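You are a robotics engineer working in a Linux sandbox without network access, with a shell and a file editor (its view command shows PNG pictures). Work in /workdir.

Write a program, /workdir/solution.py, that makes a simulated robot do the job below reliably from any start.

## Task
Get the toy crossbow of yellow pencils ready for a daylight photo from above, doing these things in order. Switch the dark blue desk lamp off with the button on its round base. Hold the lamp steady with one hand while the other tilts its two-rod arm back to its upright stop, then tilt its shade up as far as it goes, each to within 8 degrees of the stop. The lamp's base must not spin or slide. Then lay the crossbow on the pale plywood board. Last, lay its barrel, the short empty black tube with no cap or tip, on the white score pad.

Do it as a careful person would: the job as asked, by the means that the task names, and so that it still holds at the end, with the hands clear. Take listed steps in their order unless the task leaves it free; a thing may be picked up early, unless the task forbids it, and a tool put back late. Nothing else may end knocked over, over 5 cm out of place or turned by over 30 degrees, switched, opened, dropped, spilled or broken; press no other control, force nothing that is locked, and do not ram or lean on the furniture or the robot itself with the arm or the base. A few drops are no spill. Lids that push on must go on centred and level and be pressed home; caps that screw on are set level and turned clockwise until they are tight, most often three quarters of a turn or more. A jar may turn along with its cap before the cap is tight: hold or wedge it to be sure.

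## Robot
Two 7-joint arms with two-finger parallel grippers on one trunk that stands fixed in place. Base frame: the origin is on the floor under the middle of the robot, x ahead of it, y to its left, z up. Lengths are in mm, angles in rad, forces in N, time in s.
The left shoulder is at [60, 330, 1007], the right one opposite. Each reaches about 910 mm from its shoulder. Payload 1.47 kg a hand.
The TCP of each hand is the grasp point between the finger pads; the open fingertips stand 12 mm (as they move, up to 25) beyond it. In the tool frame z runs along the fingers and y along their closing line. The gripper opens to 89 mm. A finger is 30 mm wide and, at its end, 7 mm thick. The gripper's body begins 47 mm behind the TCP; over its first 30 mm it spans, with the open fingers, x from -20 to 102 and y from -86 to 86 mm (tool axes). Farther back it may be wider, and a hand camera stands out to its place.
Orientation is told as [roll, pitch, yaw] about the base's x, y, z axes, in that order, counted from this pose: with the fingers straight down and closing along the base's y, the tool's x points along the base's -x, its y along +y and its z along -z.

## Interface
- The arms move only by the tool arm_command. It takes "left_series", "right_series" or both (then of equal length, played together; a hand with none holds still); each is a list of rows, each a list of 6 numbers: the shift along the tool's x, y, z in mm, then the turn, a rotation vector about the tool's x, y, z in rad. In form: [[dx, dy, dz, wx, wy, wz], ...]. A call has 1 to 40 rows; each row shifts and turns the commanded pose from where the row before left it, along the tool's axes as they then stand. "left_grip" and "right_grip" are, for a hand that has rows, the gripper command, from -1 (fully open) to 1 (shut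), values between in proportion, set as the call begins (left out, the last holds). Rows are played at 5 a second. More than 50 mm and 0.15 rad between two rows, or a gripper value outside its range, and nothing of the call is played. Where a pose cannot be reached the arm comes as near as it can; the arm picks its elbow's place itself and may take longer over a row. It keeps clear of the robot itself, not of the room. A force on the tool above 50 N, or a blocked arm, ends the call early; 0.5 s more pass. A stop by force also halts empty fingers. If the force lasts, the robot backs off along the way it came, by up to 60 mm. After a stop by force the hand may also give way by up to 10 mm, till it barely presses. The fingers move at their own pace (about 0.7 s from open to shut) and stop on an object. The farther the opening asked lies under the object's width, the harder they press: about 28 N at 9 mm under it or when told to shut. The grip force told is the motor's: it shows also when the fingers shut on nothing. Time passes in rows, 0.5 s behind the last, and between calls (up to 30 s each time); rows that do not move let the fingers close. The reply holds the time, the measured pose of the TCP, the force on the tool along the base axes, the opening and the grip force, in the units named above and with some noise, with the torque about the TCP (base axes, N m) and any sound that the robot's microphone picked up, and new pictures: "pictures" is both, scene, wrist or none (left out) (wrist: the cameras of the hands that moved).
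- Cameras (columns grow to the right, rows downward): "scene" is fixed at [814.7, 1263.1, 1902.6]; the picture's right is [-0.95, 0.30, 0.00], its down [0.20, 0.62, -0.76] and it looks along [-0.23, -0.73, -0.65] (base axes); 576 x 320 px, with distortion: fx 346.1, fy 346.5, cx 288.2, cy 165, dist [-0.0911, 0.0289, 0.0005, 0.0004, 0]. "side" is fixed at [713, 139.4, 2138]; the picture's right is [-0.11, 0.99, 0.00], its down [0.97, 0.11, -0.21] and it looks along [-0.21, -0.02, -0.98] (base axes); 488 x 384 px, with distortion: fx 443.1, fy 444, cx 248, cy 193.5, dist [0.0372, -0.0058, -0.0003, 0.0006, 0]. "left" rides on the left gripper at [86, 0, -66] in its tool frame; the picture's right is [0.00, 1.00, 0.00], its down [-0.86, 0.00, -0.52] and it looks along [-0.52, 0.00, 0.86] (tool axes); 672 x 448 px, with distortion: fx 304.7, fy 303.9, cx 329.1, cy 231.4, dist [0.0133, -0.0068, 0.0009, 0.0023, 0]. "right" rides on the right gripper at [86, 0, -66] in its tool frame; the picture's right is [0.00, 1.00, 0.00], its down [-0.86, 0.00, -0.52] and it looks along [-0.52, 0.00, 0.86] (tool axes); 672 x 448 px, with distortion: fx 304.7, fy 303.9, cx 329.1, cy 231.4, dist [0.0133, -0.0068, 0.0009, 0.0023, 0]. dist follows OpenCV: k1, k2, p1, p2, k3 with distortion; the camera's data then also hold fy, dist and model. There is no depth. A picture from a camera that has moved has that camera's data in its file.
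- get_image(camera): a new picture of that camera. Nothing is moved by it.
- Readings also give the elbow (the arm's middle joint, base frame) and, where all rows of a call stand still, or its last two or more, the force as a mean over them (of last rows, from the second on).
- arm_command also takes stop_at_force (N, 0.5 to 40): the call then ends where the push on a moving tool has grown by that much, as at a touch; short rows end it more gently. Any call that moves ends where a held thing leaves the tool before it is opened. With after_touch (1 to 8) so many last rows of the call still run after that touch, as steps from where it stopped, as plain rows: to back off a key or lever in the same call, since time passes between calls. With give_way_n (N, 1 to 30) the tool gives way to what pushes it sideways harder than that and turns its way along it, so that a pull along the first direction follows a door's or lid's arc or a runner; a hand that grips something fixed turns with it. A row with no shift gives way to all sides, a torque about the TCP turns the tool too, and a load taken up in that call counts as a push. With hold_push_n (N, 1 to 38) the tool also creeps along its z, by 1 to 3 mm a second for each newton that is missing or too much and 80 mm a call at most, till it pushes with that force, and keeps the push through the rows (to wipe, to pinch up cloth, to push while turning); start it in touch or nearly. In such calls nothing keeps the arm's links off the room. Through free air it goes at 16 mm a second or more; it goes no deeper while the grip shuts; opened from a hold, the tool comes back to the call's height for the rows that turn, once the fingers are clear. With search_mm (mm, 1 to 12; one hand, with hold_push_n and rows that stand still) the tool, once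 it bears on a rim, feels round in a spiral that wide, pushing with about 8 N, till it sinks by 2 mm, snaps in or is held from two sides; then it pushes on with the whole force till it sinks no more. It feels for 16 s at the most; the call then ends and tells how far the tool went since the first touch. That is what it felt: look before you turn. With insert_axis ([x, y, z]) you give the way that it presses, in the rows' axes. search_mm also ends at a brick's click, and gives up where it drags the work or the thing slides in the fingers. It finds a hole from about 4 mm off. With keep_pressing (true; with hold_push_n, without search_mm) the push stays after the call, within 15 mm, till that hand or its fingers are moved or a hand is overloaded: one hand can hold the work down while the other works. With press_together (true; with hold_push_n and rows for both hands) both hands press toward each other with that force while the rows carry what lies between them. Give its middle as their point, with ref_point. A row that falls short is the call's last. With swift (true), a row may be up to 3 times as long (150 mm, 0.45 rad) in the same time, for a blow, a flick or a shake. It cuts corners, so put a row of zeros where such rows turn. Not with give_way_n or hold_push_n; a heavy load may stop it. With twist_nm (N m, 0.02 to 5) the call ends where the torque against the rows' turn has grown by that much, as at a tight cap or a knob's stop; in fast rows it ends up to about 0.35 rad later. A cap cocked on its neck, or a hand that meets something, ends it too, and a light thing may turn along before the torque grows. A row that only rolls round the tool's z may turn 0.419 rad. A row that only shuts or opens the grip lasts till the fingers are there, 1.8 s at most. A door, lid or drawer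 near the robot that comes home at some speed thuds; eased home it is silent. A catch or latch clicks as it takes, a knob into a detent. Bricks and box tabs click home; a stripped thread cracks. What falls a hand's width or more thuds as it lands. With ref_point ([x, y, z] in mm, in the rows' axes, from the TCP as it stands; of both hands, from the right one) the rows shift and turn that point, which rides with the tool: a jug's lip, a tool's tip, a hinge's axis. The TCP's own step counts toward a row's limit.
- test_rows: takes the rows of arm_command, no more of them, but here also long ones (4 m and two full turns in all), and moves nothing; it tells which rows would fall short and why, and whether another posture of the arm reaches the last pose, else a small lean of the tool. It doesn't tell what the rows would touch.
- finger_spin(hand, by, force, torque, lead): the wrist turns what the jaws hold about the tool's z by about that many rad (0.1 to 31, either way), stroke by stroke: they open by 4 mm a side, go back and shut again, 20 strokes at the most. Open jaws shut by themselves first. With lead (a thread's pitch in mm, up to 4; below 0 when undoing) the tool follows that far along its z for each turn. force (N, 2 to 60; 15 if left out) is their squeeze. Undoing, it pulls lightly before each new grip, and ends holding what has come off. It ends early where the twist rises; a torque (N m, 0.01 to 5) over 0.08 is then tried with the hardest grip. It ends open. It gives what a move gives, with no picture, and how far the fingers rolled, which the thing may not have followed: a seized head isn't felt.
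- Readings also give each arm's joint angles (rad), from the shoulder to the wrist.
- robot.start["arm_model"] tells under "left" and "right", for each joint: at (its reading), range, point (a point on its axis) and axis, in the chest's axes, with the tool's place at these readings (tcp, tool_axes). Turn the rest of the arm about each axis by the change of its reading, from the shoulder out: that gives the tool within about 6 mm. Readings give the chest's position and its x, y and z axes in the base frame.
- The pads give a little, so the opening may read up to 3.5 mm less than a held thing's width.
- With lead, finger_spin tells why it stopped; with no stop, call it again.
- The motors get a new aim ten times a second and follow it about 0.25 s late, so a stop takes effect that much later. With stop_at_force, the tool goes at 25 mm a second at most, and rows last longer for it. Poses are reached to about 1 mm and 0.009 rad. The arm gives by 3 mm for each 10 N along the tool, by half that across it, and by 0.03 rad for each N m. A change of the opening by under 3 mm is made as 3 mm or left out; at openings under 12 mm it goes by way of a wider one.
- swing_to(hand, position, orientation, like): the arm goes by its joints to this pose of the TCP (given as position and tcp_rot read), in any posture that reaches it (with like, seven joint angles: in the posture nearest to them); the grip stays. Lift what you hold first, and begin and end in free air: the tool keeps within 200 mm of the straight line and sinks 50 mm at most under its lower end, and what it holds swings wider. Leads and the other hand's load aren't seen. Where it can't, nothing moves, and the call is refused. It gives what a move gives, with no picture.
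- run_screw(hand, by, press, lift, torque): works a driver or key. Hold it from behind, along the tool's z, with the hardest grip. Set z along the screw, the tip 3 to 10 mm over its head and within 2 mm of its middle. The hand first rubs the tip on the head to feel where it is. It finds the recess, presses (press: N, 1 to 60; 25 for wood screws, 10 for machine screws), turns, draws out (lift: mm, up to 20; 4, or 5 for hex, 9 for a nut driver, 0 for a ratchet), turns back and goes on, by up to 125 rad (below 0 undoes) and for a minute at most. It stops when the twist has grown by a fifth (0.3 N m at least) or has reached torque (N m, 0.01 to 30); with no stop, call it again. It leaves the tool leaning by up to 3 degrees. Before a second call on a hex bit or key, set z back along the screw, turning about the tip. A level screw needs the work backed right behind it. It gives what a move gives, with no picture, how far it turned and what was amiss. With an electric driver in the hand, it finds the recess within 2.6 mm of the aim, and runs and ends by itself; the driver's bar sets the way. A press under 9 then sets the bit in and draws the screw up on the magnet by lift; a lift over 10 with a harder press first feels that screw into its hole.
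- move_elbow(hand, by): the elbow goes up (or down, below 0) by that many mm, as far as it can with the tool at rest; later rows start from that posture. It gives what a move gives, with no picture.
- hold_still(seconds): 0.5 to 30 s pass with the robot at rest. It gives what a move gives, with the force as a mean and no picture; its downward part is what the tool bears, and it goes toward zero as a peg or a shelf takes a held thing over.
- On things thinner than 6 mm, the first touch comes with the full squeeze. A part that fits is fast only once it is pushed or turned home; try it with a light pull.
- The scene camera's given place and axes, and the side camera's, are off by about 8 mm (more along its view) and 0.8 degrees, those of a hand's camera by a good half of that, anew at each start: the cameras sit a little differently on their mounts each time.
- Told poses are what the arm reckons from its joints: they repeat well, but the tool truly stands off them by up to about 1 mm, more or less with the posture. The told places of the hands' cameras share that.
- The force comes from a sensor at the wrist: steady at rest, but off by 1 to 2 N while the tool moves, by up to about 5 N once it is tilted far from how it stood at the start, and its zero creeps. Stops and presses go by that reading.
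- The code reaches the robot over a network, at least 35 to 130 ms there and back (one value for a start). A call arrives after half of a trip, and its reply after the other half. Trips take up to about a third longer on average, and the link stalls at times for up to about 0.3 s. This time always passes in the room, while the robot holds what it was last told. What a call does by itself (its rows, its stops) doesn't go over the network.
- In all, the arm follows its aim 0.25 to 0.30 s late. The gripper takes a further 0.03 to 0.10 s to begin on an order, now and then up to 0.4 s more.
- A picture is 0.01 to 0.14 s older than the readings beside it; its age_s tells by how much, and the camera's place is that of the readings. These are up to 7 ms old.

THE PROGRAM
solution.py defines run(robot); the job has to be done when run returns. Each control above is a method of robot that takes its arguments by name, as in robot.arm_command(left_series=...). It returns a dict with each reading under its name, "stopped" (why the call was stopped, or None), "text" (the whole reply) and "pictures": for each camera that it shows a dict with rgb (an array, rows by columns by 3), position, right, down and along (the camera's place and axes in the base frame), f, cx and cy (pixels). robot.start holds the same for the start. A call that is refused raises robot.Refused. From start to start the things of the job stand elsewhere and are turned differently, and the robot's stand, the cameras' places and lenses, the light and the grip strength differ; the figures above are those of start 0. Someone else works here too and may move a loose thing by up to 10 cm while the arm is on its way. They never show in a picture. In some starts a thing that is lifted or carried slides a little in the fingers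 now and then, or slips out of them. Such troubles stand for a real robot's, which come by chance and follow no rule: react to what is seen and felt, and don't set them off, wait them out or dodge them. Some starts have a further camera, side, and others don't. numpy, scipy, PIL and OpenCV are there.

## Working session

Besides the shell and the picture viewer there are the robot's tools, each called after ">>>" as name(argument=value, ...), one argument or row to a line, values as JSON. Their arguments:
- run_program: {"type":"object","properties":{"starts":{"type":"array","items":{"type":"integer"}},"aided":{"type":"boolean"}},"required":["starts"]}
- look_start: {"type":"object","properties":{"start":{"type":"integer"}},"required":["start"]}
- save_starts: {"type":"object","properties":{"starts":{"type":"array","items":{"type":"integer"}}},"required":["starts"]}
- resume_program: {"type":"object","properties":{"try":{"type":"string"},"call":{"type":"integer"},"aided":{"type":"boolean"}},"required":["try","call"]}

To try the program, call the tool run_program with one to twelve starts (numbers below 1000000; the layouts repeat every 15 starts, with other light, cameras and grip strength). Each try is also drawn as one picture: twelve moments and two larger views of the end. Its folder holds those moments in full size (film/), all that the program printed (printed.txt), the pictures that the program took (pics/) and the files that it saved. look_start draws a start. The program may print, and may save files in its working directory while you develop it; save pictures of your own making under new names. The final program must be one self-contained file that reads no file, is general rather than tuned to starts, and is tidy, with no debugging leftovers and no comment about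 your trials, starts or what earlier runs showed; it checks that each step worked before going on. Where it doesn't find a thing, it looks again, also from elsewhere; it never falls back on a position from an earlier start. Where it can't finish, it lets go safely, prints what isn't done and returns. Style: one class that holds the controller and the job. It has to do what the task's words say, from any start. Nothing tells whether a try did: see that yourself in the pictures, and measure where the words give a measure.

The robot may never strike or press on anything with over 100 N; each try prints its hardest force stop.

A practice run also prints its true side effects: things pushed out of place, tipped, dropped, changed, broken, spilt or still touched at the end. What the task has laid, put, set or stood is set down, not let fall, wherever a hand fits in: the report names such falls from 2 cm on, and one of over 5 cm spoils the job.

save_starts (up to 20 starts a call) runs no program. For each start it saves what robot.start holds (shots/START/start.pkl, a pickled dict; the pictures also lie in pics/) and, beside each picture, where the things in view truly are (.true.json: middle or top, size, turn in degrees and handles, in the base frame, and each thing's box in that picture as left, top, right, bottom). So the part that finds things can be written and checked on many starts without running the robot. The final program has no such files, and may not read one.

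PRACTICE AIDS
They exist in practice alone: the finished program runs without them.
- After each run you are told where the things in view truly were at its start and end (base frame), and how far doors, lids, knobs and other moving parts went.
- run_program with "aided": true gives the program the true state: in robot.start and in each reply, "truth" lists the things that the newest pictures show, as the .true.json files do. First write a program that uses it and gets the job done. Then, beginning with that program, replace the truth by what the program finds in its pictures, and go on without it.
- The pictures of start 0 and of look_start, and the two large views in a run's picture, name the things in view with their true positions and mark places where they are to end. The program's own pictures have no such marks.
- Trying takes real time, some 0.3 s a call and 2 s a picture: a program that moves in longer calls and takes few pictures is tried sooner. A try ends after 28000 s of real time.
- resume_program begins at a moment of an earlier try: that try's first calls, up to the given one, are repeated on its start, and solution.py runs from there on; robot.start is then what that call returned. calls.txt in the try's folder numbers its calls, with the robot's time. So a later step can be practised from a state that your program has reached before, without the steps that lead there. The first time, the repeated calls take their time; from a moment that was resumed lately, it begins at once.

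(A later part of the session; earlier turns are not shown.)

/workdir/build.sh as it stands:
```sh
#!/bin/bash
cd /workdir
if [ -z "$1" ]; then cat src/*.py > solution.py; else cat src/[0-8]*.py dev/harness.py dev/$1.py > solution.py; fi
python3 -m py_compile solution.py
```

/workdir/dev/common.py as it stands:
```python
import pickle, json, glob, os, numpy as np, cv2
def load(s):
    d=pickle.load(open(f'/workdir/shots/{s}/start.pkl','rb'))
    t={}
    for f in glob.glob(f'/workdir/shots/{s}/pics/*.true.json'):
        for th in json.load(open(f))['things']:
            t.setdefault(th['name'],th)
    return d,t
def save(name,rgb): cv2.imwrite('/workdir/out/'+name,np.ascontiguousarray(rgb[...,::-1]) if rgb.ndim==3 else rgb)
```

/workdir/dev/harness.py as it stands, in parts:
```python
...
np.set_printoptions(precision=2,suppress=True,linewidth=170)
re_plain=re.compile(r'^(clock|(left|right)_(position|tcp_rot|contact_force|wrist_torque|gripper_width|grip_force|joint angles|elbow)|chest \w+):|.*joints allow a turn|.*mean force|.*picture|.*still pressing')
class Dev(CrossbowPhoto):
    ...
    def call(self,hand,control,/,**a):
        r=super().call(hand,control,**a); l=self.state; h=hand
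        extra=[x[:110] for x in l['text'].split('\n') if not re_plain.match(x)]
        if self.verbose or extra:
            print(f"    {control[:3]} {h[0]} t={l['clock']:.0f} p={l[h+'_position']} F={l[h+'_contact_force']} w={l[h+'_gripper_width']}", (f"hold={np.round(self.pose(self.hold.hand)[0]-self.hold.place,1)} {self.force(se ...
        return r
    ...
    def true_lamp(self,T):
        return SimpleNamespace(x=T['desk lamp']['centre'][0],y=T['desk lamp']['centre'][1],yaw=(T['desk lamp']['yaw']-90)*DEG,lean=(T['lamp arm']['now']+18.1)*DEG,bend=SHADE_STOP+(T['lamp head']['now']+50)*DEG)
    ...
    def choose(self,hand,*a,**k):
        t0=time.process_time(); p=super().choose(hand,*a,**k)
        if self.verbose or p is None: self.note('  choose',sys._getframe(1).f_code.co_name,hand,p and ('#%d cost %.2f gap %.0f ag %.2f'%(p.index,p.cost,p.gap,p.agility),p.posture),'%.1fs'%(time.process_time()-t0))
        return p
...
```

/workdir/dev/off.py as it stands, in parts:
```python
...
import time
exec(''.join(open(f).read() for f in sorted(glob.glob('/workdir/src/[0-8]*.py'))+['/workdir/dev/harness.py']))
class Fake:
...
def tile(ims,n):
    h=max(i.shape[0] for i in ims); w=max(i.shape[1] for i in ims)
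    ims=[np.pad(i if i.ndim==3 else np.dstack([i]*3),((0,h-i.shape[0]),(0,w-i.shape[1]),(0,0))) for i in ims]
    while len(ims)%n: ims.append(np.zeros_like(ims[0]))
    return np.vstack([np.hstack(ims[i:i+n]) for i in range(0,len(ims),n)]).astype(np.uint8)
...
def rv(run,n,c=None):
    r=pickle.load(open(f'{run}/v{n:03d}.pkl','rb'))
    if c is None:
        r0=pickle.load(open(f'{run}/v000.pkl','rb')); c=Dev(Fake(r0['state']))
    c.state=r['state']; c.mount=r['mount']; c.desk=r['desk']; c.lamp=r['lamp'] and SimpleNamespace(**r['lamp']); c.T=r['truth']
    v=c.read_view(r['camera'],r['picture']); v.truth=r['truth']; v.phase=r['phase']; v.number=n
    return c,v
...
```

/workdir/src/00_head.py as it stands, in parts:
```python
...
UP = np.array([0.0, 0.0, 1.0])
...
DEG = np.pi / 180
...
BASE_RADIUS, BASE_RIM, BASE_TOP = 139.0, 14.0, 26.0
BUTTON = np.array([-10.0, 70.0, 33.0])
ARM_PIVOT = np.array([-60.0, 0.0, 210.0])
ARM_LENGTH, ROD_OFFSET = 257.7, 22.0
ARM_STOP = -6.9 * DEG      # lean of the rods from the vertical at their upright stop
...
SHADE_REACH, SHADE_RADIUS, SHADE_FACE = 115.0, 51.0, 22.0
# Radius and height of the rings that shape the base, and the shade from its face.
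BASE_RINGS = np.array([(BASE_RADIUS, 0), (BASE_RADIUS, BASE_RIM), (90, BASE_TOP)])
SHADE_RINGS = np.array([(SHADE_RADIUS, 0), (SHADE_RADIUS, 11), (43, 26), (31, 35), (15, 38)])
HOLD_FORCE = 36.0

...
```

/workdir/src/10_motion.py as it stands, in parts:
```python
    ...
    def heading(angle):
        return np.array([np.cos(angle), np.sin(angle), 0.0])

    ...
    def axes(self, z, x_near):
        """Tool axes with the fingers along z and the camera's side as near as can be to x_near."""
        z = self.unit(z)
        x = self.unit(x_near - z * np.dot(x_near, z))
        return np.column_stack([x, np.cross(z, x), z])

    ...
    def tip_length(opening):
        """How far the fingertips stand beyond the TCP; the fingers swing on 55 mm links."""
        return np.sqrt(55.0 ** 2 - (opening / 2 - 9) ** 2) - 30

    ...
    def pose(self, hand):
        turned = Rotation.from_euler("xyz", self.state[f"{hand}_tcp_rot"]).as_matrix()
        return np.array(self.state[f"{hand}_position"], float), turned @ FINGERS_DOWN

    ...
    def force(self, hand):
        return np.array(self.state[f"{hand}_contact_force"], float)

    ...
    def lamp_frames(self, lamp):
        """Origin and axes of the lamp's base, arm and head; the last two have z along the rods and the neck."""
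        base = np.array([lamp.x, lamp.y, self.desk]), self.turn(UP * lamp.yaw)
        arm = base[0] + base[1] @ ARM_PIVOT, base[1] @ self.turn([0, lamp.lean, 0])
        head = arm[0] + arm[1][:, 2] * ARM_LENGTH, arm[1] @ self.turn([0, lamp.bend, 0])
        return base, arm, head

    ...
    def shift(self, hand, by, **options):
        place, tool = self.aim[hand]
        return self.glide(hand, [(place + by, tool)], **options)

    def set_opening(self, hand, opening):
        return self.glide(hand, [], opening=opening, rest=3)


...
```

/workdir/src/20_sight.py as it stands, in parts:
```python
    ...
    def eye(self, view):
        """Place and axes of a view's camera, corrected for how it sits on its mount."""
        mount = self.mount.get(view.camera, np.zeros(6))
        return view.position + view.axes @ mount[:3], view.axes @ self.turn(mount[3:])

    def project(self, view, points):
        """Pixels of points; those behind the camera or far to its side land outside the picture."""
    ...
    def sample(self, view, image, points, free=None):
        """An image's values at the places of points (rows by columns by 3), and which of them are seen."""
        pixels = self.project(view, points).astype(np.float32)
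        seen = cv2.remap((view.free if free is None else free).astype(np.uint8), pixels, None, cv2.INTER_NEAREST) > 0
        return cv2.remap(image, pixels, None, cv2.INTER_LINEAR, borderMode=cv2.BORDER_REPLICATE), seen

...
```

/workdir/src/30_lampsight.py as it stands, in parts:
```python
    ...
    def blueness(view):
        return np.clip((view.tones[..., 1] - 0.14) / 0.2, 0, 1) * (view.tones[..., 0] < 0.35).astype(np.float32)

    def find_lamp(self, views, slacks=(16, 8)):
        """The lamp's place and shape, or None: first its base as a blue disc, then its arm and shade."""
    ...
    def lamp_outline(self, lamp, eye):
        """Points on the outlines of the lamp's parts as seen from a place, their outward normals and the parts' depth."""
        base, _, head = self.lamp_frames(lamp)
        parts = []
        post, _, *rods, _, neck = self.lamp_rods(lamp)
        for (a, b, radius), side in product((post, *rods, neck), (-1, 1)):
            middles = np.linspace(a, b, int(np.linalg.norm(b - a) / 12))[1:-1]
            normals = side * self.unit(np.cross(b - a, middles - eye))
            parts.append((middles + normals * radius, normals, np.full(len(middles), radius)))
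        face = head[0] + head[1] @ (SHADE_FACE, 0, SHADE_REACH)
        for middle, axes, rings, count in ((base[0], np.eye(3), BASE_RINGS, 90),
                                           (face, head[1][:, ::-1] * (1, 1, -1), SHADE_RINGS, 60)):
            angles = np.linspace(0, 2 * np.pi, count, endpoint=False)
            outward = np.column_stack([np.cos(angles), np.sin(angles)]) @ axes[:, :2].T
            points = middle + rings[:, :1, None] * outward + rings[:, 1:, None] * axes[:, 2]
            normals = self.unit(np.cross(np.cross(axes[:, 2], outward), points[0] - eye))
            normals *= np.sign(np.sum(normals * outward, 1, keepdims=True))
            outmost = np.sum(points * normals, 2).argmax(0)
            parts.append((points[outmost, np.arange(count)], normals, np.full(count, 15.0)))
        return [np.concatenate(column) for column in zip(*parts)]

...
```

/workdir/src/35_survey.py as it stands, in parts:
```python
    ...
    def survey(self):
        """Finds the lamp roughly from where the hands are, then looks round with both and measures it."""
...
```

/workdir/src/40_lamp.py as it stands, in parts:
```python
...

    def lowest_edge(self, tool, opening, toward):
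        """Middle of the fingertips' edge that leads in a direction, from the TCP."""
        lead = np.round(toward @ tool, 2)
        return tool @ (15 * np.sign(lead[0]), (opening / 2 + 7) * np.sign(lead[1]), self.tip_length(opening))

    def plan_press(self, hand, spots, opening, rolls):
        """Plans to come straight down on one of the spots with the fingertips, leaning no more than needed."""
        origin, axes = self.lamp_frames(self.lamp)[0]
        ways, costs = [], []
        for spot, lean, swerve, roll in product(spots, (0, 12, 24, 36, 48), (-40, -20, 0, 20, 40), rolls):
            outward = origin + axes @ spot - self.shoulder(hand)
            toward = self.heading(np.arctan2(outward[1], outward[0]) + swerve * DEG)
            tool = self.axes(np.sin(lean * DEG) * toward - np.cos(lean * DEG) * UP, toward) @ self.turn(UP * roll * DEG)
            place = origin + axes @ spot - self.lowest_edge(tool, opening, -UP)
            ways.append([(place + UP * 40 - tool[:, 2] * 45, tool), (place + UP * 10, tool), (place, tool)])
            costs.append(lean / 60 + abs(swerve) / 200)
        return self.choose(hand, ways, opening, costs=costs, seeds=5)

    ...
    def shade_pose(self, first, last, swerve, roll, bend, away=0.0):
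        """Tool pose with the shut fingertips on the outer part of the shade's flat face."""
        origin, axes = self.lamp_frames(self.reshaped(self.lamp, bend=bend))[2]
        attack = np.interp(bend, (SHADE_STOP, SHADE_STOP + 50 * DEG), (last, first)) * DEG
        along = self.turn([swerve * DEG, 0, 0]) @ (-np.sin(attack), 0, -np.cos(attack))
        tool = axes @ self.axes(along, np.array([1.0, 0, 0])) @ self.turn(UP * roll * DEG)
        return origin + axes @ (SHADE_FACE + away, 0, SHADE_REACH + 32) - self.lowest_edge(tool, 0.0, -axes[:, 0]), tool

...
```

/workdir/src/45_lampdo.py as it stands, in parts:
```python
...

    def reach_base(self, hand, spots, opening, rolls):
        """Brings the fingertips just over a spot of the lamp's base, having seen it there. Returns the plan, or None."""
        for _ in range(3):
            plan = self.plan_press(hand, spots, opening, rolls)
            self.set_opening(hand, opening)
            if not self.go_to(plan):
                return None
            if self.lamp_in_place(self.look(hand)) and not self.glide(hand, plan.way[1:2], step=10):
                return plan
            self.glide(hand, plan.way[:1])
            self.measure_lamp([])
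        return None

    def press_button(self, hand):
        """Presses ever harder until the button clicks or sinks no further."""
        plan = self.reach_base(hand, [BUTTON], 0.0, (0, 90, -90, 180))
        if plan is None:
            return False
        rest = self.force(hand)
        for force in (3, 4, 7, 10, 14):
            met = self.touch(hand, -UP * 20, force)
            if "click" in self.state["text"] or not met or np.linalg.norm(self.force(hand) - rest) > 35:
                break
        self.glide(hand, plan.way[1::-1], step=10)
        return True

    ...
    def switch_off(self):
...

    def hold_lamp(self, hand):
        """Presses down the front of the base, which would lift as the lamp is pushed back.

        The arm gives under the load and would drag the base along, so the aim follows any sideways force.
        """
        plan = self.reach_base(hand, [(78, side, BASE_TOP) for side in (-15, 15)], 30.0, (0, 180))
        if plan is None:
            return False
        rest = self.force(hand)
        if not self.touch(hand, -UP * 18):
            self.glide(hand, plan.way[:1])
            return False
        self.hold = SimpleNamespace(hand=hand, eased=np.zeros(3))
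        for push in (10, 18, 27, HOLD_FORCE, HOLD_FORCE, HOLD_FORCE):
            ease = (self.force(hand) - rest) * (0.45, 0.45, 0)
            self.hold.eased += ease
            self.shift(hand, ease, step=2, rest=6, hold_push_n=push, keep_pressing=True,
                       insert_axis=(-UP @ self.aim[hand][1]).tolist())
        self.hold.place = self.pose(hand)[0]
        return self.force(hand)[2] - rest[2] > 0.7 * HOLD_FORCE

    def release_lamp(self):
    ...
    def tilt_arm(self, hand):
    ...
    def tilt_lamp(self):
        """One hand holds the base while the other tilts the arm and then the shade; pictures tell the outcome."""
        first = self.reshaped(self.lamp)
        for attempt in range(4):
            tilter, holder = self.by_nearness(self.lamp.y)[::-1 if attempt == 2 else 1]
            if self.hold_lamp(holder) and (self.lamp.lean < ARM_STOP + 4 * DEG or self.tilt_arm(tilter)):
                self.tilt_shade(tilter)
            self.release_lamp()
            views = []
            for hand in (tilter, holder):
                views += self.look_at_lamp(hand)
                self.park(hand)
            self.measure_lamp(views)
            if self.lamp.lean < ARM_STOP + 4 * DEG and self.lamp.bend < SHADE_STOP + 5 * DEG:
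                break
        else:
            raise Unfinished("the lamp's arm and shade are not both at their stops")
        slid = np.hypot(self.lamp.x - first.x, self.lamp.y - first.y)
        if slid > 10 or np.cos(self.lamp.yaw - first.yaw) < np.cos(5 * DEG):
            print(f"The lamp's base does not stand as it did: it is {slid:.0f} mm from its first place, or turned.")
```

```bash
cd /workdir; grep -v "swi \|choose look_from" runs/007_start1/printed.txt | sed "s/'stops so far: [0-9]*',\? \?//" | cut -c1-230 | head -75; for s in 2 5 8; do echo; echo == $s; grep  "find_lamp\|calib\|dimming\|in_place\|hold_push\|hold_lamp" runs/007_start$s/printed.txt | sed "s/'stops so far: [0-9]*',\? \?//" | cut -c1-200 | head -24; done
```

```text
[0] find_lamp [0, 1, 2, 3] 661.4 332.9 yaw 181.9 lean 36.0 bend 51.7 match 0.34 | err 11.4 2.9 yaw 1.9 lean 2.6 bend -9.9
[0]   route left 2 0.0s
    arm l t=11 p=[452.5, 659.8, 1166.8] F=[0.3, 0.1, 0.3] w=88.9    
    arm l t=14 p=[393.7, 570.9, 1075.3] F=[-0.3, -0.1, 0.0] w=88.9    
    arm l t=16 p=[431.3, 586.5, 905.1] F=[0.0, -0.1, -0.2] w=88.9    
    arm r t=25 p=[641.3, -45.8, 1166.4] F=[-0.1, -0.2, -0.4] w=88.9    
    arm r t=29 p=[393.6, 95.4, 1075.1] F=[-0.1, -0.1, 0.1] w=88.9    
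    arm r t=32 p=[431.4, 79.4, 905.9] F=[-0.3, -0.2, -0.3] w=88.9    
[37] calib n 2388 med 0.65 desk 749.4 [-0.12 -2.76  3.57  0.32 -0.11  0.2 ] [-0.33 -3.08  3.23  0.68  0.33  0.05]
[37] find_lamp [1, 2, 4, 5, 6, 7, 8, 9] 651.9 330.8 yaw 182.1 lean 33.9 bend 61.7 match 0.70 | err 1.9 0.8 yaw 2.1 lean 0.5 bend 0.1
[37]   choose plan_press left ('#73 cost 1.06 gap 16 ag 0.17', array([ 0.43,  0.48, -0.11,  1.73,  2.5 , -0.48,  2.66])) 0.1s
[37]   choose plan_press right ('#88 cost 0.60 gap 35 ag 0.28', array([ 0.79,  0.88, -0.01,  1.4 ,  0.06,  0.02, -0.05])) 0.2s
    arm r t=52 p=[384.4, 93.3, 1075.4] F=[-0.3, -0.3, 0.0] w=88.9    
[52]   choose plan_press right ('#88 cost 0.53 gap 35 ag 0.27', array([ 0.81,  0.88, -0.03,  1.4 ,  0.13,  0.03, -0.1 ])) 0.2s
    arm r t=54 p=[384.4, 93.3, 1075.4] F=[-0.4, -0.4, 0.1] w=0.0    
    arm r t=57 p=[635.1, 231.6, 879.3] F=[-0.3, -0.4, -0.1] w=0.0    
    arm r t=58 p=[635.1, 231.7, 879.8] F=[-0.2, -0.2, -0.3] w=0.0    
[58] lamp_in_place -> True
    arm r t=60 p=[659.3, 255.6, 819.9] F=[0.0, -0.2, -0.2] w=0.0    
    arm r t=62 p=[660.0, 255.8, 808.2] F=[-0.3, -0.1, 1.8] w=0.0  {'stop_at_force': 3} ['heard: click', 'stopped in row 7 (right hand): the force on the tool changed by as much as was asked; the commanded pose now l'] 
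    arm r t=65 p=[634.7, 231.4, 878.0] F=[-0.1, 0.0, -0.3] w=0.0    
[65] press_button right -> True
    arm r t=69 p=[384.9, 92.9, 1076.4] F=[-0.1, -0.3, 0.1] w=88.9    
    arm r t=69 p=[384.9, 92.9, 1076.4] F=[-0.1, -0.4, 0.1] w=88.9    
[69] dimming -> 0.6395058212801814
[74] switch_off -> 
[74]   choose plan_press right ('#84 cost 0.29 gap 45 ag 0.24', array([ 0.88,  0.87,  0.03,  1.27, -0.04,  0.37,  0.03])) 0.2s
    arm r t=76 p=[128.9, -638.3, 1180.3] F=[-0.2, -0.3, -0.1] w=29.9    
    arm r t=84 p=[557.9, 290.5, 881.2] F=[-0.6, -0.6, -0.2] w=29.9    
    arm r t=85 p=[558.0, 290.5, 881.2] F=[-0.7, -0.5, -0.2] w=29.9    
[85] lamp_in_place -> True
    arm r t=87 p=[574.1, 311.8, 814.7] F=[-0.2, 0.1, 0.3] w=29.9    
    arm r t=89 p=[573.7, 311.1, 804.9] F=[-0.1, -0.2, 0.3] w=29.9  {'stop_at_force': 2.5} ['stopped in row 6 (right hand): the force on the tool changed by as much as was asked; the commanded pose now l'] 
    arm r t=91 p=[575.3, 311.2, 804.7] F=[-2.9, -5.1, 9.6] w=30.2  {'hold_push_n': 10}  
    arm r t=94 p=[574.7, 312.9, 804.0] F=[-3.0, -3.2, 16.5] w=26.6  {'hold_push_n': 18}  
    arm r t=96 p=[573.1, 314.7, 802.9] F=[-6.9, -4.4, 27.3] w=28.4  {'hold_push_n': 27}  
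    arm r t=99 p=[572.8, 315.0, 803.4] F=[-1.0, -0.6, 1.5] w=31.0  {'hold_push_n': 36.0} ['stopped in row 8 (right hand): the arm was blocked (hand on something outside); the commanded pose is now the '] 
    arm r t=102 p=[571.4, 323.5, 800.8] F=[-10.5, -3.9, 30.3] w=31.0  {'hold_push_n': 36.0} [] 
    arm r t=102 p=[570.6, 324.7, 801.3] F=[-1.6, -1.9, 2.8] w=31.3  {'hold_push_n': 36.0} ['stopped in row 1 (right hand): the held thing left the tool; the commanded pose is now the measured one'] 
[102] hold_lamp right -> False
    arm r t=104 p=[580.9, 333.7, 836.1] F=[-0.1, -0.2, 0.2] w=29.5   [] 
    arm r t=105 p=[580.7, 333.8, 887.0] F=[-0.3, -0.2, -0.1] w=29.5   [] 
[105] release_lamp -> 
    arm l t=109 p=[443.0, 657.1, 1166.1] F=[-0.2, -0.1, 0.4] w=88.9   [] 
    arm r t=114 p=[580.7, 333.7, 886.6] F=[-0.2, -0.2, -0.1] w=88.9   [] 
[114]   route right 2 2.4s
    arm r t=122 p=[631.7, -48.2, 1165.9] F=[-0.3, 0.1, -0.1] w=88.9   [] 
[127] find_lamp [14, 15] 649.3 330.9 yaw 181.0 lean 33.6 bend 63.7 match 0.67 | err -0.7 0.9 yaw 1.0 lean -0.2 bend 2.0
[127]   choose plan_press right ('#84 cost 0.28 gap 45 ag 0.24', array([ 0.9 ,  0.87,  0.01,  1.27, -0.01,  0.37,  0.01])) 0.1s
    arm r t=131 p=[128.8, -638.3, 1180.1] F=[-0.3, -0.3, -0.1] w=29.9   [] 
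    arm r t=140 p=[552.6, 292.9, 880.1] F=[-0.4, -0.6, -0.1] w=29.9   [] 
    arm r t=140 p=[552.5, 292.9, 879.0] F=[-0.3, -0.3, -0.1] w=29.9   [] 
[140] lamp_in_place -> True
    arm r t=143 p=[569.0, 313.4, 812.9] F=[-0.3, -0.2, -0.3] w=29.9   [] 
    arm r t=144 p=[569.0, 313.2, 804.9] F=[0.0, -0.5, 0.4] w=29.9  {'stop_at_force': 2.5} ['stopped in row 6 (right hand): the force on the tool changed by as much as was asked; the commanded pose now l'] 
    arm r t=146 p=[571.5, 313.1, 804.4] F=[-2.2, -4.8, 9.8] w=30.2  {'hold_push_n': 10} [] 
    arm r t=150 p=[572.1, 314.0, 802.6] F=[-2.4, -4.3, 16.6] w=32.8  {'hold_push_n': 18} [] 
    arm r t=152 p=[569.9, 315.8, 802.4] F=[-5.1, -3.9, 27.1] w=28.1  {'hold_push_n': 27} [] 
    arm r t=155 p=[565.5, 320.9, 800.9] F=[-0.5, -0.6, 1.4] w=32.0  {'hold_push_n': 36.0} ['stopped in row 8 (right hand): the held thing left the tool; the commanded pose is now the measured one'] 
    arm r t=158 p=[564.3, 328.8, 800.9] F=[-6.0, -4.1, 6.2] w=27.7  {'hold_push_n': 36.0} ['stopped in row 7 (right hand): the arm was blocked; the commanded pose is now the measured one'] 
    arm r t=162 p=[561.8, 337.1, 800.0] F=[-1.6, -1.7, 2.9] w=27.4  {'hold_push_n': 36.0} ['stopped in row 8 (right hand): the arm was blocked (hand on something outside); the commanded pose is now the '] 
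[162] hold_lamp right -> False
    arm r t=163 p=[568.4, 346.3, 835.3] F=[-0.1, -0.2, -0.1] w=29.9   [] 
    arm r t=165 p=[568.2, 346.0, 884.5] F=[-0.2, -0.4, -0.1] w=29.9   [] 
[165] release_lamp -> 
    arm l t=169 p=[440.0, 657.7, 1166.0] F=[-0.2, -0.2, 0.4] w=88.9   [] 
    arm r t=173 p=[568.3, 346.0, 884.6] F=[-0.2, -0.4, 0.0] w=88.9   [] 
[173]   route right 2 0.4s
    arm r t=180 p=[628.7, -47.6, 1165.0] F=[-0.3, 0.0, -0.3] w=88.9   [] 
[185] find_lamp [17, 18] 649.8 329.8 yaw 181.7 lean 34.0 bend 64.0 match 0.67 | err -0.2 -0.2 yaw 1.7 lean -0.2 bend 2.1
[185]   choose plan_press left ('#42 cost 0.88 gap 37 ag 0.16', array([-0.35,  0.19, -0.1 ,  2.62, -1.08, -0.65,  0.41])) 0.1s
    arm l t=188 p=[129.2, 638.5, 1180.3] F=[-0.2, 0.1, 0.1] w=29.9   [] 
    arm l t=194 p=[531.6, 355.9, 873.2] F=[-0.3, 0.3, 0.2] w=29.9   [] 
    arm l t=194 p=[531.6, 355.9, 873.3] F=[-0.2, 0.1, 0.3] w=29.9   [] 
[194] lamp_in_place -> True

== 2
[0] find_lamp [0, 1, 2, 3] 656.3 273.0 yaw 178.3 lean 35.9 bend 70.1 match 0.31 | err -7.7 -5.0 yaw -2.7 lean 2.6 bend 8.5
[37] calib n 2428 med 0.70 desk 749.0 [-2.43 -3.79  4.51 -0.26 -0.2   0.3 ] [ 1.12  1.86 -0.29 -0.45  0.19  0.1 ]
[37] find_lamp [1, 2, 4, 5, 6, 7, 8, 9] 664.1 278.2 yaw 182.4 lean 33.4 bend 62.2 match 0.69 | err 0.1 0.2 yaw 1.4 lean 0.1 bend 0.6
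[58] lamp_in_place -> True
[70] dimming -> 0.6182620753534138
[87] lamp_in_place -> True
    arm r t=93 p=[587.2, 259.7, 805.7] F=[-2.1, -3.7, 9.7] w=30.4  {'hold_push_n': 10}  
    arm r t=96 p=[588.9, 258.8, 804.9] F=[-1.8, -5.4, 17.5] w=30.8  {'hold_push_n': 18}  
    arm r t=98 p=[588.4, 259.1, 804.8] F=[-4.2, -6.3, 27.4] w=28.1  {'hold_push_n': 27}  
    arm r t=101 p=[588.5, 258.8, 805.4] F=[-0.5, -0.9, 2.2] w=26.0  {'hold_push_n': 36.0} ['stopped in row 8 (right hand): the arm was blocked; the commanded pose is now the measured one'] 
    arm r t=102 p=[587.4, 259.7, 805.9] F=[-0.1, 0.0, 1.4] w=29.9  {'hold_push_n': 36.0} ['stopped in row 1 (right hand): the held thing left the tool; the commanded pose is now the measured one'] 
    arm r t=104 p=[588.9, 266.1, 802.9] F=[-4.7, -2.5, 26.0] w=31.5  {'hold_push_n': 36.0} [] 
[104] hold_lamp right -> True
[149] find_lamp [14, 15] 662.2 279.3 yaw 182.4 lean 32.8 bend 63.7 match 0.68 | err -1.8 1.3 yaw 1.4 lean -0.4 bend 1.9
[163] lamp_in_place -> True
    arm r t=169 p=[583.9, 261.6, 805.6] F=[-2.1, -4.0, 9.3] w=30.4  {'hold_push_n': 10} [] 
    arm r t=172 p=[584.8, 261.1, 804.6] F=[-2.3, -5.0, 18.9] w=26.9  {'hold_push_n': 18} [] 
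    arm r t=174 p=[582.8, 264.3, 803.3] F=[-3.4, -2.0, 26.5] w=29.7  {'hold_push_n': 27} [] 
    arm r t=177 p=[583.0, 264.5, 804.4] F=[-0.3, 0.0, 1.5] w=29.9  {'hold_push_n': 36.0} ['stopped in row 8 (right hand): the arm was blocked (hand on something outside); the commanded pose is now the
    arm r t=180 p=[580.0, 276.0, 800.0] F=[-8.9, 1.5, 28.2] w=35.2  {'hold_push_n': 36.0} [] 
    arm r t=183 p=[578.9, 277.3, 801.9] F=[-0.5, -0.9, 3.0] w=22.3  {'hold_push_n': 36.0} ['stopped in row 9 (right hand): the arm was blocked; the commanded pose is now the measured one'] 
[183] hold_lamp right -> False
[204] find_lamp [17, 18] 661.9 279.9 yaw 182.0 lean 33.3 bend 63.8 match 0.67 | err -2.1 1.9 yaw 1.0 lean -0.3 bend 1.9
[215] lamp_in_place -> True

== 5
[0] find_lamp [0, 1, 2, 3] 688.9 181.4 yaw 179.6 lean 33.2 bend 61.0 match 0.35 | err -11.1 1.4 yaw -0.4 lean -0.2 bend -0.6
[39] calib n 2567 med 0.71 desk 749.9 [ 5.64  3.99 -2.31 -0.64 -0.64  0.07] [  4.41   1.92 -14.73  -0.05  -0.03   0.56]
[39] find_lamp [1, 2, 4, 5, 6, 7, 8, 9] 700.9 180.5 yaw 181.4 lean 33.6 bend 61.5 match 0.70 | err 0.9 0.5 yaw 1.4 lean 0.2 bend -0.1
[61] lamp_in_place -> True
[74] dimming -> 0.62192786578089
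[87] lamp_in_place -> True
    arm r t=93 p=[623.6, 161.3, 804.2] F=[-3.6, -3.9, 9.6] w=30.8  {'hold_push_n': 10}  
    arm r t=96 p=[625.4, 160.4, 803.8] F=[-1.7, -2.0, 15.4] w=28.9  {'hold_push_n': 18}  
    arm r t=99 p=[624.0, 163.5, 802.3] F=[-6.0, -3.6, 26.1] w=33.8  {'hold_push_n': 27}  
    arm r t=102 p=[622.8, 163.8, 803.6] F=[-1.9, -0.9, 2.7] w=25.5  {'hold_push_n': 36.0} ['stopped in row 8 (right hand): the arm was blocked (hand on something outside); the commanded pose is now th
    arm r t=104 p=[622.9, 171.0, 802.3] F=[-13.7, -7.9, 34.3] w=29.6  {'hold_push_n': 36.0} [] 
    arm r t=107 p=[623.0, 170.5, 802.8] F=[-0.1, 0.1, 1.8] w=25.1  {'hold_push_n': 36.0} ['stopped in row 10 (right hand): the arm was blocked (hand on something outside); the commanded pose is now th
[107] hold_lamp right -> False
[130] find_lamp [14, 15] 699.2 180.5 yaw 179.8 lean 33.6 bend 63.2 match 0.75 | err -0.8 0.5 yaw -0.2 lean -0.2 bend 1.5
[142] lamp_in_place -> True
    arm r t=148 p=[620.7, 164.8, 804.0] F=[-3.6, -4.3, 10.2] w=30.4  {'hold_push_n': 10} [] 
    arm r t=151 p=[621.6, 164.3, 803.2] F=[-3.9, -5.3, 18.3] w=31.5  {'hold_push_n': 18} [] 
    arm r t=154 p=[618.7, 169.9, 801.5] F=[-4.0, 0.2, 24.7] w=32.3  {'hold_push_n': 27} [] 
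    arm r t=155 p=[617.4, 170.6, 802.7] F=[-1.0, -0.1, 1.6] w=28.5  {'hold_push_n': 36.0} ['stopped in row 1 (right hand): the held thing left the tool; the commanded pose is now the measured one'] 
    arm r t=157 p=[617.9, 176.2, 801.5] F=[-14.3, -7.9, 34.0] w=29.3  {'hold_push_n': 36.0} [] 
    arm r t=160 p=[618.0, 176.1, 802.2] F=[-1.9, -1.0, 3.4] w=30.0  {'hold_push_n': 36.0} ['stopped in row 10 (right hand): the arm was blocked (hand on something outside); the commanded pose is now t
[160] hold_lamp right -> False
[182] find_lamp [17, 18] 699.2 180.4 yaw 180.1 lean 34.0 bend 63.4 match 0.72 | err -0.8 0.4 yaw 0.1 lean -0.2 bend 1.6
[192] lamp_in_place -> True

== 8
[0] find_lamp [0, 1, 2, 3] 660.7 -272.4 yaw 178.9 lean 36.9 bend 56.8 match 0.34 | err 10.7 -2.4 yaw -1.1 lean 3.5 bend -4.8
[36] calib n 2696 med 0.74 desk 750.3 [1.35 1.25 6.17 0.51 0.19 0.21] [  4.63  -3.33 -12.54   0.01  -0.26   0.18]
[36] find_lamp [1, 2, 4, 5, 6, 7, 8, 9] 652.6 -269.8 yaw 181.4 lean 33.9 bend 61.9 match 0.67 | err 2.6 0.2 yaw 1.4 lean 0.5 bend 0.3
[54] lamp_in_place -> True
[69] dimming -> 0.6697584269568324
[81] lamp_in_place -> True
    arm l t=87 p=[578.9, -260.2, 804.3] F=[-0.3, 3.3, 8.6] w=30.4  {'hold_push_n': 10}  
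    arm l t=90 p=[578.8, -261.6, 802.8] F=[-1.8, 3.2, 16.6] w=31.7  {'hold_push_n': 18}  
    arm l t=91 p=[577.4, -261.7, 803.1] F=[-0.8, 1.5, 3.0] w=30.7  {'hold_push_n': 27} ['stopped in row 2 (left hand): the held thing left the tool; the commanded pose is now the measured one'] 
    arm l t=94 p=[579.4, -269.1, 798.2] F=[-6.4, 2.0, 28.4] w=34.0  {'hold_push_n': 36.0}  
    arm l t=96 p=[579.8, -268.8, 800.3] F=[-1.1, 2.5, 4.2] w=29.0  {'hold_push_n': 36.0} ['stopped in row 8 (left hand): the arm was blocked; the commanded pose is now the measured one'] 
    arm l t=97 p=[580.6, -269.1, 802.8] F=[-0.9, 0.8, 4.0] w=32.0  {'hold_push_n': 36.0} ['stopped in row 1 (left hand): the held thing left the tool; the commanded pose is now the measured one'] 
[97] hold_lamp left -> False
[120] find_lamp [14, 15] 650.5 -270.0 yaw 180.3 lean 33.5 bend 63.6 match 0.70 | err 0.5 -0.0 yaw 0.3 lean -0.2 bend 1.9
[134] lamp_in_place -> True
    arm l t=140 p=[573.5, -253.7, 804.2] F=[-1.7, 3.7, 10.0] w=30.7  {'hold_push_n': 10} [] 
    arm l t=143 p=[573.9, -254.0, 803.7] F=[-3.5, 5.0, 17.4] w=27.1  {'hold_push_n': 18} [] 
    arm l t=145 p=[571.6, -256.8, 802.8] F=[-3.0, 2.6, 25.4] w=28.7  {'hold_push_n': 27} [] 
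    arm l t=148 p=[572.1, -256.7, 803.3] F=[-0.7, 0.6, 2.7] w=27.1  {'hold_push_n': 36.0} ['stopped in row 7 (left hand): the arm was blocked (hand on something outside); the commanded pose is now the
    arm l t=151 p=[570.7, -265.8, 801.1] F=[-9.2, 3.8, 30.8] w=30.7  {'hold_push_n': 36.0} [] 
    arm l t=151 p=[570.8, -265.5, 802.2] F=[-0.1, 1.0, 2.5] w=26.1  {'hold_push_n': 36.0} ['stopped in row 1 (left hand): the held thing left the tool; the commanded pose is now the measured one'] 
[151] hold_lamp left -> False
[176] find_lamp [17, 18] 650.6 -270.0 yaw 180.6 lean 33.8 bend 63.8 match 0.69 | err 0.6 0.0 yaw 0.6 lean -0.3 bend 2.0
[188] lamp_in_place -> True
```

```bash
cd /workdir && python3 - <<'E'
import sys; sys.path.insert(0,'/workdir/dev')
from off import *
run='runs/007_start2'
c,v=rv(run,11); mount,desk=c.mount,c.desk; T=c.true_lamp(v.truth)
ims=[]
for n in(2,4,7,5,8,9):
    c,v=rv(run,n,c); c.mount,c.desk=mount,desk
    P=c.lamp_outline(T,c.eye(v)[0])[0]; px=c.project(v,P); ok=(px>0).all(1)&(px<(672,448)).all(1); m=(px[ok].min(0)+px[ok].max(0))/2
    x0=int(np.clip(m[0]-160,0,352)); y0=int(np.clip(m[1]-160,0,128))
    im=cv2.resize(np.clip(v.rgb[y0:y0+320,x0:x0+320]*1.5,0,255).astype(np.uint8),None,fx=2,fy=2,interpolation=cv2.INTER_CUBIC)
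    o,A=c.lamp_frames(T)[0]; B=np.array([o+A@BUTTON+c.heading(a)*9 for a in np.arange(0,6.2,.4)])
    for p in (np.vstack([px,c.project(v,B)])-(x0,y0)+.5)*2-.5:
        x,y=np.round(p).astype(int)
        if 0<=x<640 and 0<=y<640: im[y,x]=(255,255,0)
    ims.append(im)
save('a.png',tile(ims,3))
E
```

```text
(no output)
```

View /workdir/out/a.png

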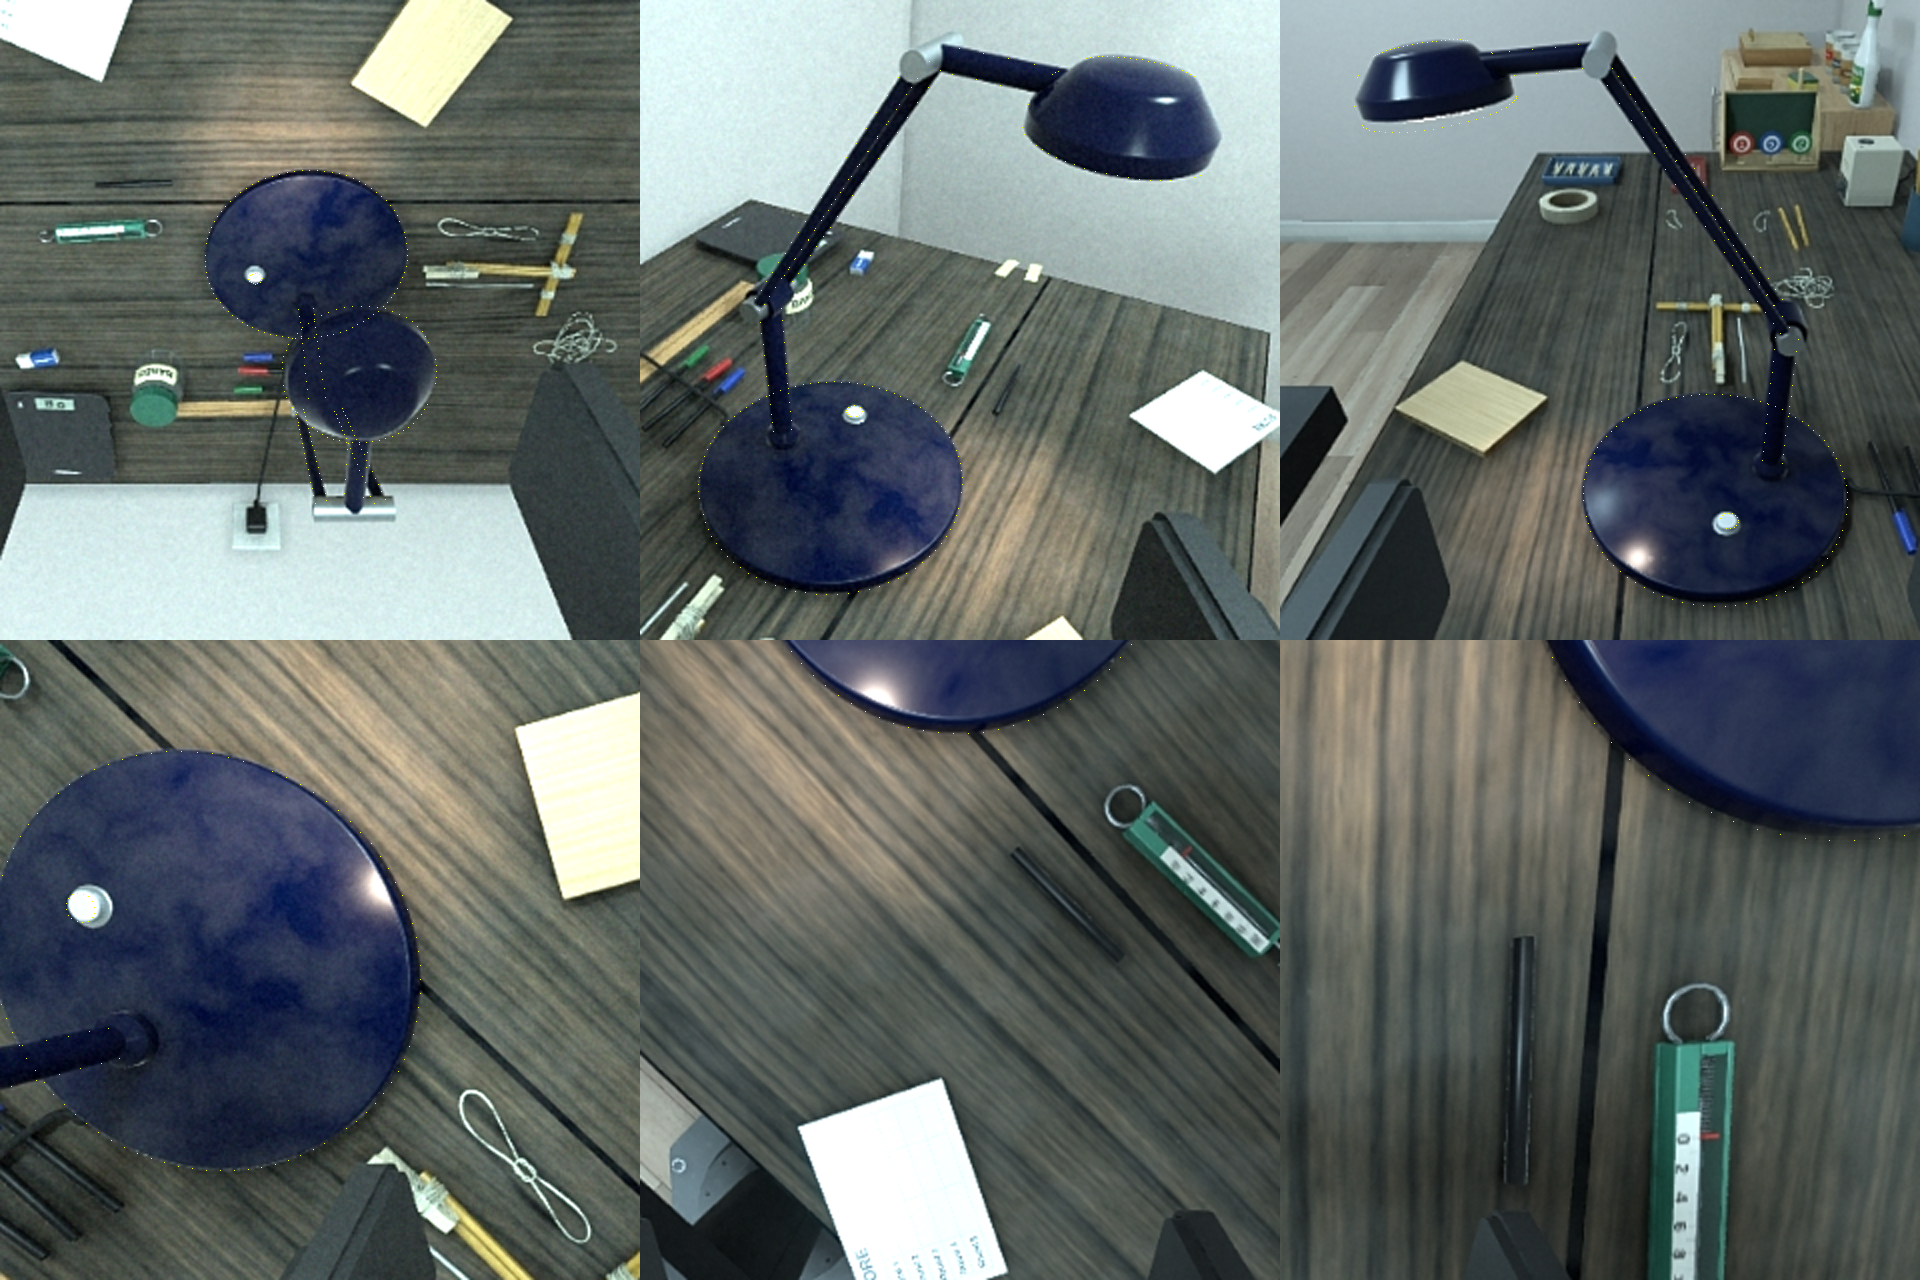

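```bash
cd /workdir && python3 - <<'E'
p='/workdir/src/30_lampsight.py'; s=open(p).read()
s=s.replace('''        for middle, axes, rings, count in ((base[0], np.eye(3), BASE_RINGS, 90),
                                           (face, head[1][:, ::-1] * (1, 1, -1), SHADE_RINGS, 60)):
''','''        for middle, axes, rings, count, blue_side in ((base[0], np.eye(3), BASE_RINGS, 90, 1),
                                                      (base[0] + base[1] @ BUTTON, np.eye(3), BUTTON_RINGS, 40, -1),
                                                      (face, head[1][:, ::-1] * (1, 1, -1), SHADE_RINGS, 48, 1)):
''')
s=s.replace("parts.append((points[outmost, np.arange(count)], normals, np","parts.append((points[outmost, np.arange(count)], blue_side * normals, np")
open(p,'w').write(s)
p='/workdir/src/00_head.py'; s=open(p).read()
s=s.replace("SHADE_RINGS =","BUTTON_RINGS = np.array([(13.5, -7), (13.5, -4), (10, 0)])\nSHADE_RINGS =")
s=s.replace("shape the base, and the shade from its face","shape the base, the button from its top and the shade from its face")
open(p,'w').write(s)
E
cat > dev/t_shape.py <<'E'
import sys; sys.path.insert(0,'/workdir/dev')
import off
from off import *
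data=[]
for run in sorted(glob.glob('runs/007_*')):
    c,v=rv(run,11); mount,desk=c.mount,c.desk; T=c.true_lamp(rv(run,3)[1].truth) if 'desk lamp' in rv(run,3)[1].truth else None
    s=int(run.split('start')[1]); T=c.true_lamp(load(s)[1])
    if s==2: T.x=664.3; T.yaw=181.0*DEG
    vs=[]
    for n in(1,2,4,5,6,7,8,9):
        c,v=rv(run,n,c); vs.append(v)
    c.mount,c.desk=mount,desk; data.append((c,T,vs,[c.blueness(v) for v in vs]))
def total(slack=2.5):
    t=0
    for c,T,vs,bl in data:
        for v,b in zip(vs,bl):
            P,N,D=c.lamp_outline(T,c.eye(v)[0]); st=np.outer([.25,.7,1.3],np.full(len(P),slack))
            sh,seen=c.sample(v,b,P+np.vstack([-np.minimum(st,D),st])[...,None]*N); t+=(sh[:3]-sh[3:]).mean(0)[seen.all(0)].sum()
    return t
def setp(x):
    off.BASE_RINGS=np.array([(x[0],0),(x[1],x[2]),(90,26)]); off.BUTTON_RINGS=np.array([(x[3],-7),(x[3],-4),(10,0)])
    off.SHADE_FACE=x[4]; off.SHADE_REACH=x[5]; off.SHADE_RINGS=np.array([(x[6],0),(x[6],x[7]),(x[8],x[9])])
x=np.array([139,139,14,13.5,22,115,51,11,33,36.])
if __name__=='__main__':
    for it in range(3):
        for k in range(len(x)):
            ds=np.array([-2,-1,-.5,0,.5,1,2]); sc=[]
            for d in ds: y=x.copy(); y[k]+=d; setp(y); sc.append(total())
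            x[k]+=ds[np.argmax(sc)]
        print(x,max(sc))
    setp(x)
    from t_lamp0 import err
    for c,T,vs,_ in data: print(err(c.find_lamp(vs,(16,6,2.5)),T))
E
python3 dev/t_shape.py
```

```text
[137. 138.  14.  14.  24. 117.  49.   9.  31.  34.] 2135.7468
[136.5 138.   14.   14.   23.  115.   47.    9.5  30.   33.5] 2228.2705
[136.5 138.   14.   14.   22.5 114.5  46.5   8.5  29.5  33. ] 2234.2834
[32] find_lamp [1, 2, 4, 5, 6, 7, 8, 9] 650.1 329.9 yaw 179.8 lean 33.4 bend 61.6 match 0.80 | err 0.1 -0.1 yaw -0.2 lean 0.0 bend -0.0
  0.1  -0.1 yaw  -0.2 lean   0.0 bend  -0.0 match 0.80
[32] find_lamp [1, 2, 4, 5, 6, 7, 8, 9] 662.7 278.2 yaw 180.7 lean 33.2 bend 61.8 match 0.79 | err -1.3 0.2 yaw -0.3 lean -0.1 bend 0.2
 -1.6   0.2 yaw  -0.3 lean  -0.1 bend   0.2 match 0.79
[35] find_lamp [1, 2, 4, 5, 6, 7, 8, 9] 699.6 179.3 yaw 179.8 lean 33.2 bend 61.3 match 0.81 | err -0.4 -0.7 yaw -0.2 lean -0.2 bend -0.3
 -0.4  -0.7 yaw  -0.2 lean  -0.2 bend  -0.3 match 0.81
[32] find_lamp [1, 2, 4, 5, 6, 7, 8, 9] 650.6 -270.1 yaw 180.0 lean 33.4 bend 61.7 match 0.79 | err 0.6 -0.1 yaw -0.0 lean -0.0 bend 0.1
  0.6  -0.1 yaw  -0.0 lean  -0.0 bend   0.1 match 0.79
```

```bash
cd /workdir && python3 - <<'E'
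import re
p='/workdir/src/00_head.py'; s=open(p).read()
s=re.sub(r"BASE_RINGS = .*","BASE_RINGS = np.array([(136.5, 0), (138, BASE_RIM), (90, BASE_TOP)])",s)
s=re.sub(r"BUTTON_RINGS = .*","BUTTON_RINGS = np.array([(14, -7), (14, -4), (10, 0)])",s)
s=re.sub(r"SHADE_RINGS = .*","SHADE_RINGS = np.array([(47, 0), (47, 9), (30, 33)])",s)
s=s.replace("HOLD_FORCE = 36.0","HOLD_FORCE = 26.0")
open(p,'w').write(s)
p='/workdir/src/40_lamp.py'; s=open(p).read()
s=s.replace("SHADE_REACH + 32","SHADE_REACH + 34")
s=s.replace('''    def lowest_edge(self, tool, opening, toward):
        """Middle of the fingertips' edge that leads in a direction, from the TCP."""
        lead = np.round(toward @ tool, 2)
        return tool @ (15 * np.sign(lead[0]), (opening / 2 + 7) * np.sign(lead[1]), self.tip_length(opening))

    def plan_press(self, hand, spots, opening, rolls):
        """Plans to come straight down on one of the spots with the fingertips, leaning no more than needed."""
''','''    def leading_edge(self, tool, toward, opening=0.0):
        """Middle of the fingertips' edge that leads in a direction, from the TCP."""
        lead = np.round(toward @ tool, 2)
        return tool @ (15 * np.sign(lead[0]), (opening / 2 + 7) * np.sign(lead[1]), self.tip_length(opening))

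    def plan_press(self, hand, spot):
        """Plans to come straight down on a spot of the base with shut fingers, leaning no more than needed."""
''')
s=s.replace("for spot, lean, swerve, roll in product(spots, (0, 12, 24, 36, 48), (-40, -20, 0, 20, 40), rolls):","for lean, swerve, roll in product((0, 12, 24, 36, 48), (-40, -20, 0, 20, 40), (0, 90, -90, 180)):")
s=s.replace("self.lowest_edge(tool, opening, -UP)","self.leading_edge(tool, -UP)").replace("self.lowest_edge(tool, 0.0, -axes[:, 0])","self.leading_edge(tool, -axes[:, 0])")
s=s.replace("return self.choose(hand, ways, opening, costs=costs, seeds=5)","return self.choose(hand, ways, 0.0, costs=costs, seeds=6)")
open(p,'w').write(s)
p='/workdir/src/45_lampdo.py'; s=open(p).read()
s=s.replace("def reach_base(self, hand, spots, opening, rolls):","def reach_base(self, hand, spot):")
s=s.replace('''self.plan_press(hand, spots, opening, rolls)
            self.set_opening(hand, opening)''','''self.plan_press(hand, spot)
            self.set_opening(hand, 0.0)''')
s=s.replace("[BUTTON], 0.0, (0, 90, -90, 180))","BUTTON)")
s=s.replace("def hold_lamp(self, hand):","def hold_lamp(self, hand, push):")
s=s.replace("self.reach_base(hand, [(78, side, BASE_TOP) for side in (-15, 15)], 30.0, (0, 180))","self.reach_base(hand, HOLD_SPOT)")
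s=s.replace('''        for push in (10, 18, 27, HOLD_FORCE, HOLD_FORCE, HOLD_FORCE):
            ease = (self.force(hand) - rest) * (0.45, 0.45, 0)
            self.hold.eased += ease
            self.shift(hand, ease, step=2, rest=6, hold_push_n=push, keep_pressing=True,
                       insert_axis=(-UP @ self.aim[hand][1]).tolist())
        self.hold.place = self.pose(hand)[0]
        return self.force(hand)[2] - rest[2] > 0.7 * HOLD_FORCE
''','''        for share in (0.4, 0.7, 1.0, 1.0):
            ease = (self.force(hand) - rest) * (0.45, 0.45, 0)
            self.hold.eased += ease
            if self.shift(hand, ease, step=2, rest=8, hold_push_n=push * share, keep_pressing=True,
                          insert_axis=(-UP @ self.aim[hand][1]).tolist()):
                return False
        self.hold.place = self.pose(hand)[0]
        return self.force(hand)[2] - rest[2] > 0.7 * push
''')
s=s.replace('''            if self.hold_lamp(holder) and (self.lamp.lean < ARM_STOP + 4 * DEG or self.tilt_arm(tilter)):
''','''            held = self.hold_lamp(holder, HOLD_FORCE - 2 * attempt)
            if held and (self.lamp.lean < ARM_STOP + 4 * DEG or self.tilt_arm(tilter)):
''')
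open(p,'w').write(s)
p='/workdir/src/00_head.py'; s=open(p).read()
s=s.replace("ARM_PIVOT =","HOLD_SPOT = np.array([115.0, 0.0, 20.0])\nARM_PIVOT =",1)
open(p,'w').write(s)
p='/workdir/dev/harness.py'; s=open(p).read()
s=s.replace("|.*still pressing'","|.*still pressing|stops so far'")
s=s.replace("extra=[x[:110]","extra=[x.replace('the force on the tool changed by as much as was asked','FORCE').split('; the comm')[0]")
open(p,'w').write(s)
E
cat > dev/ex6.py <<'E'

def run(robot):
    c=Dev(robot)
    try: c.survey(); c.phase='off'; c.switch_off(); c.phase='tilt'; c.tilt_lamp()
    except Unfinished as e: print('UNFINISHED',e)
    print('\n'*5+'.'*1500)
E
./build.sh ex6
```

```text
(no output)
```

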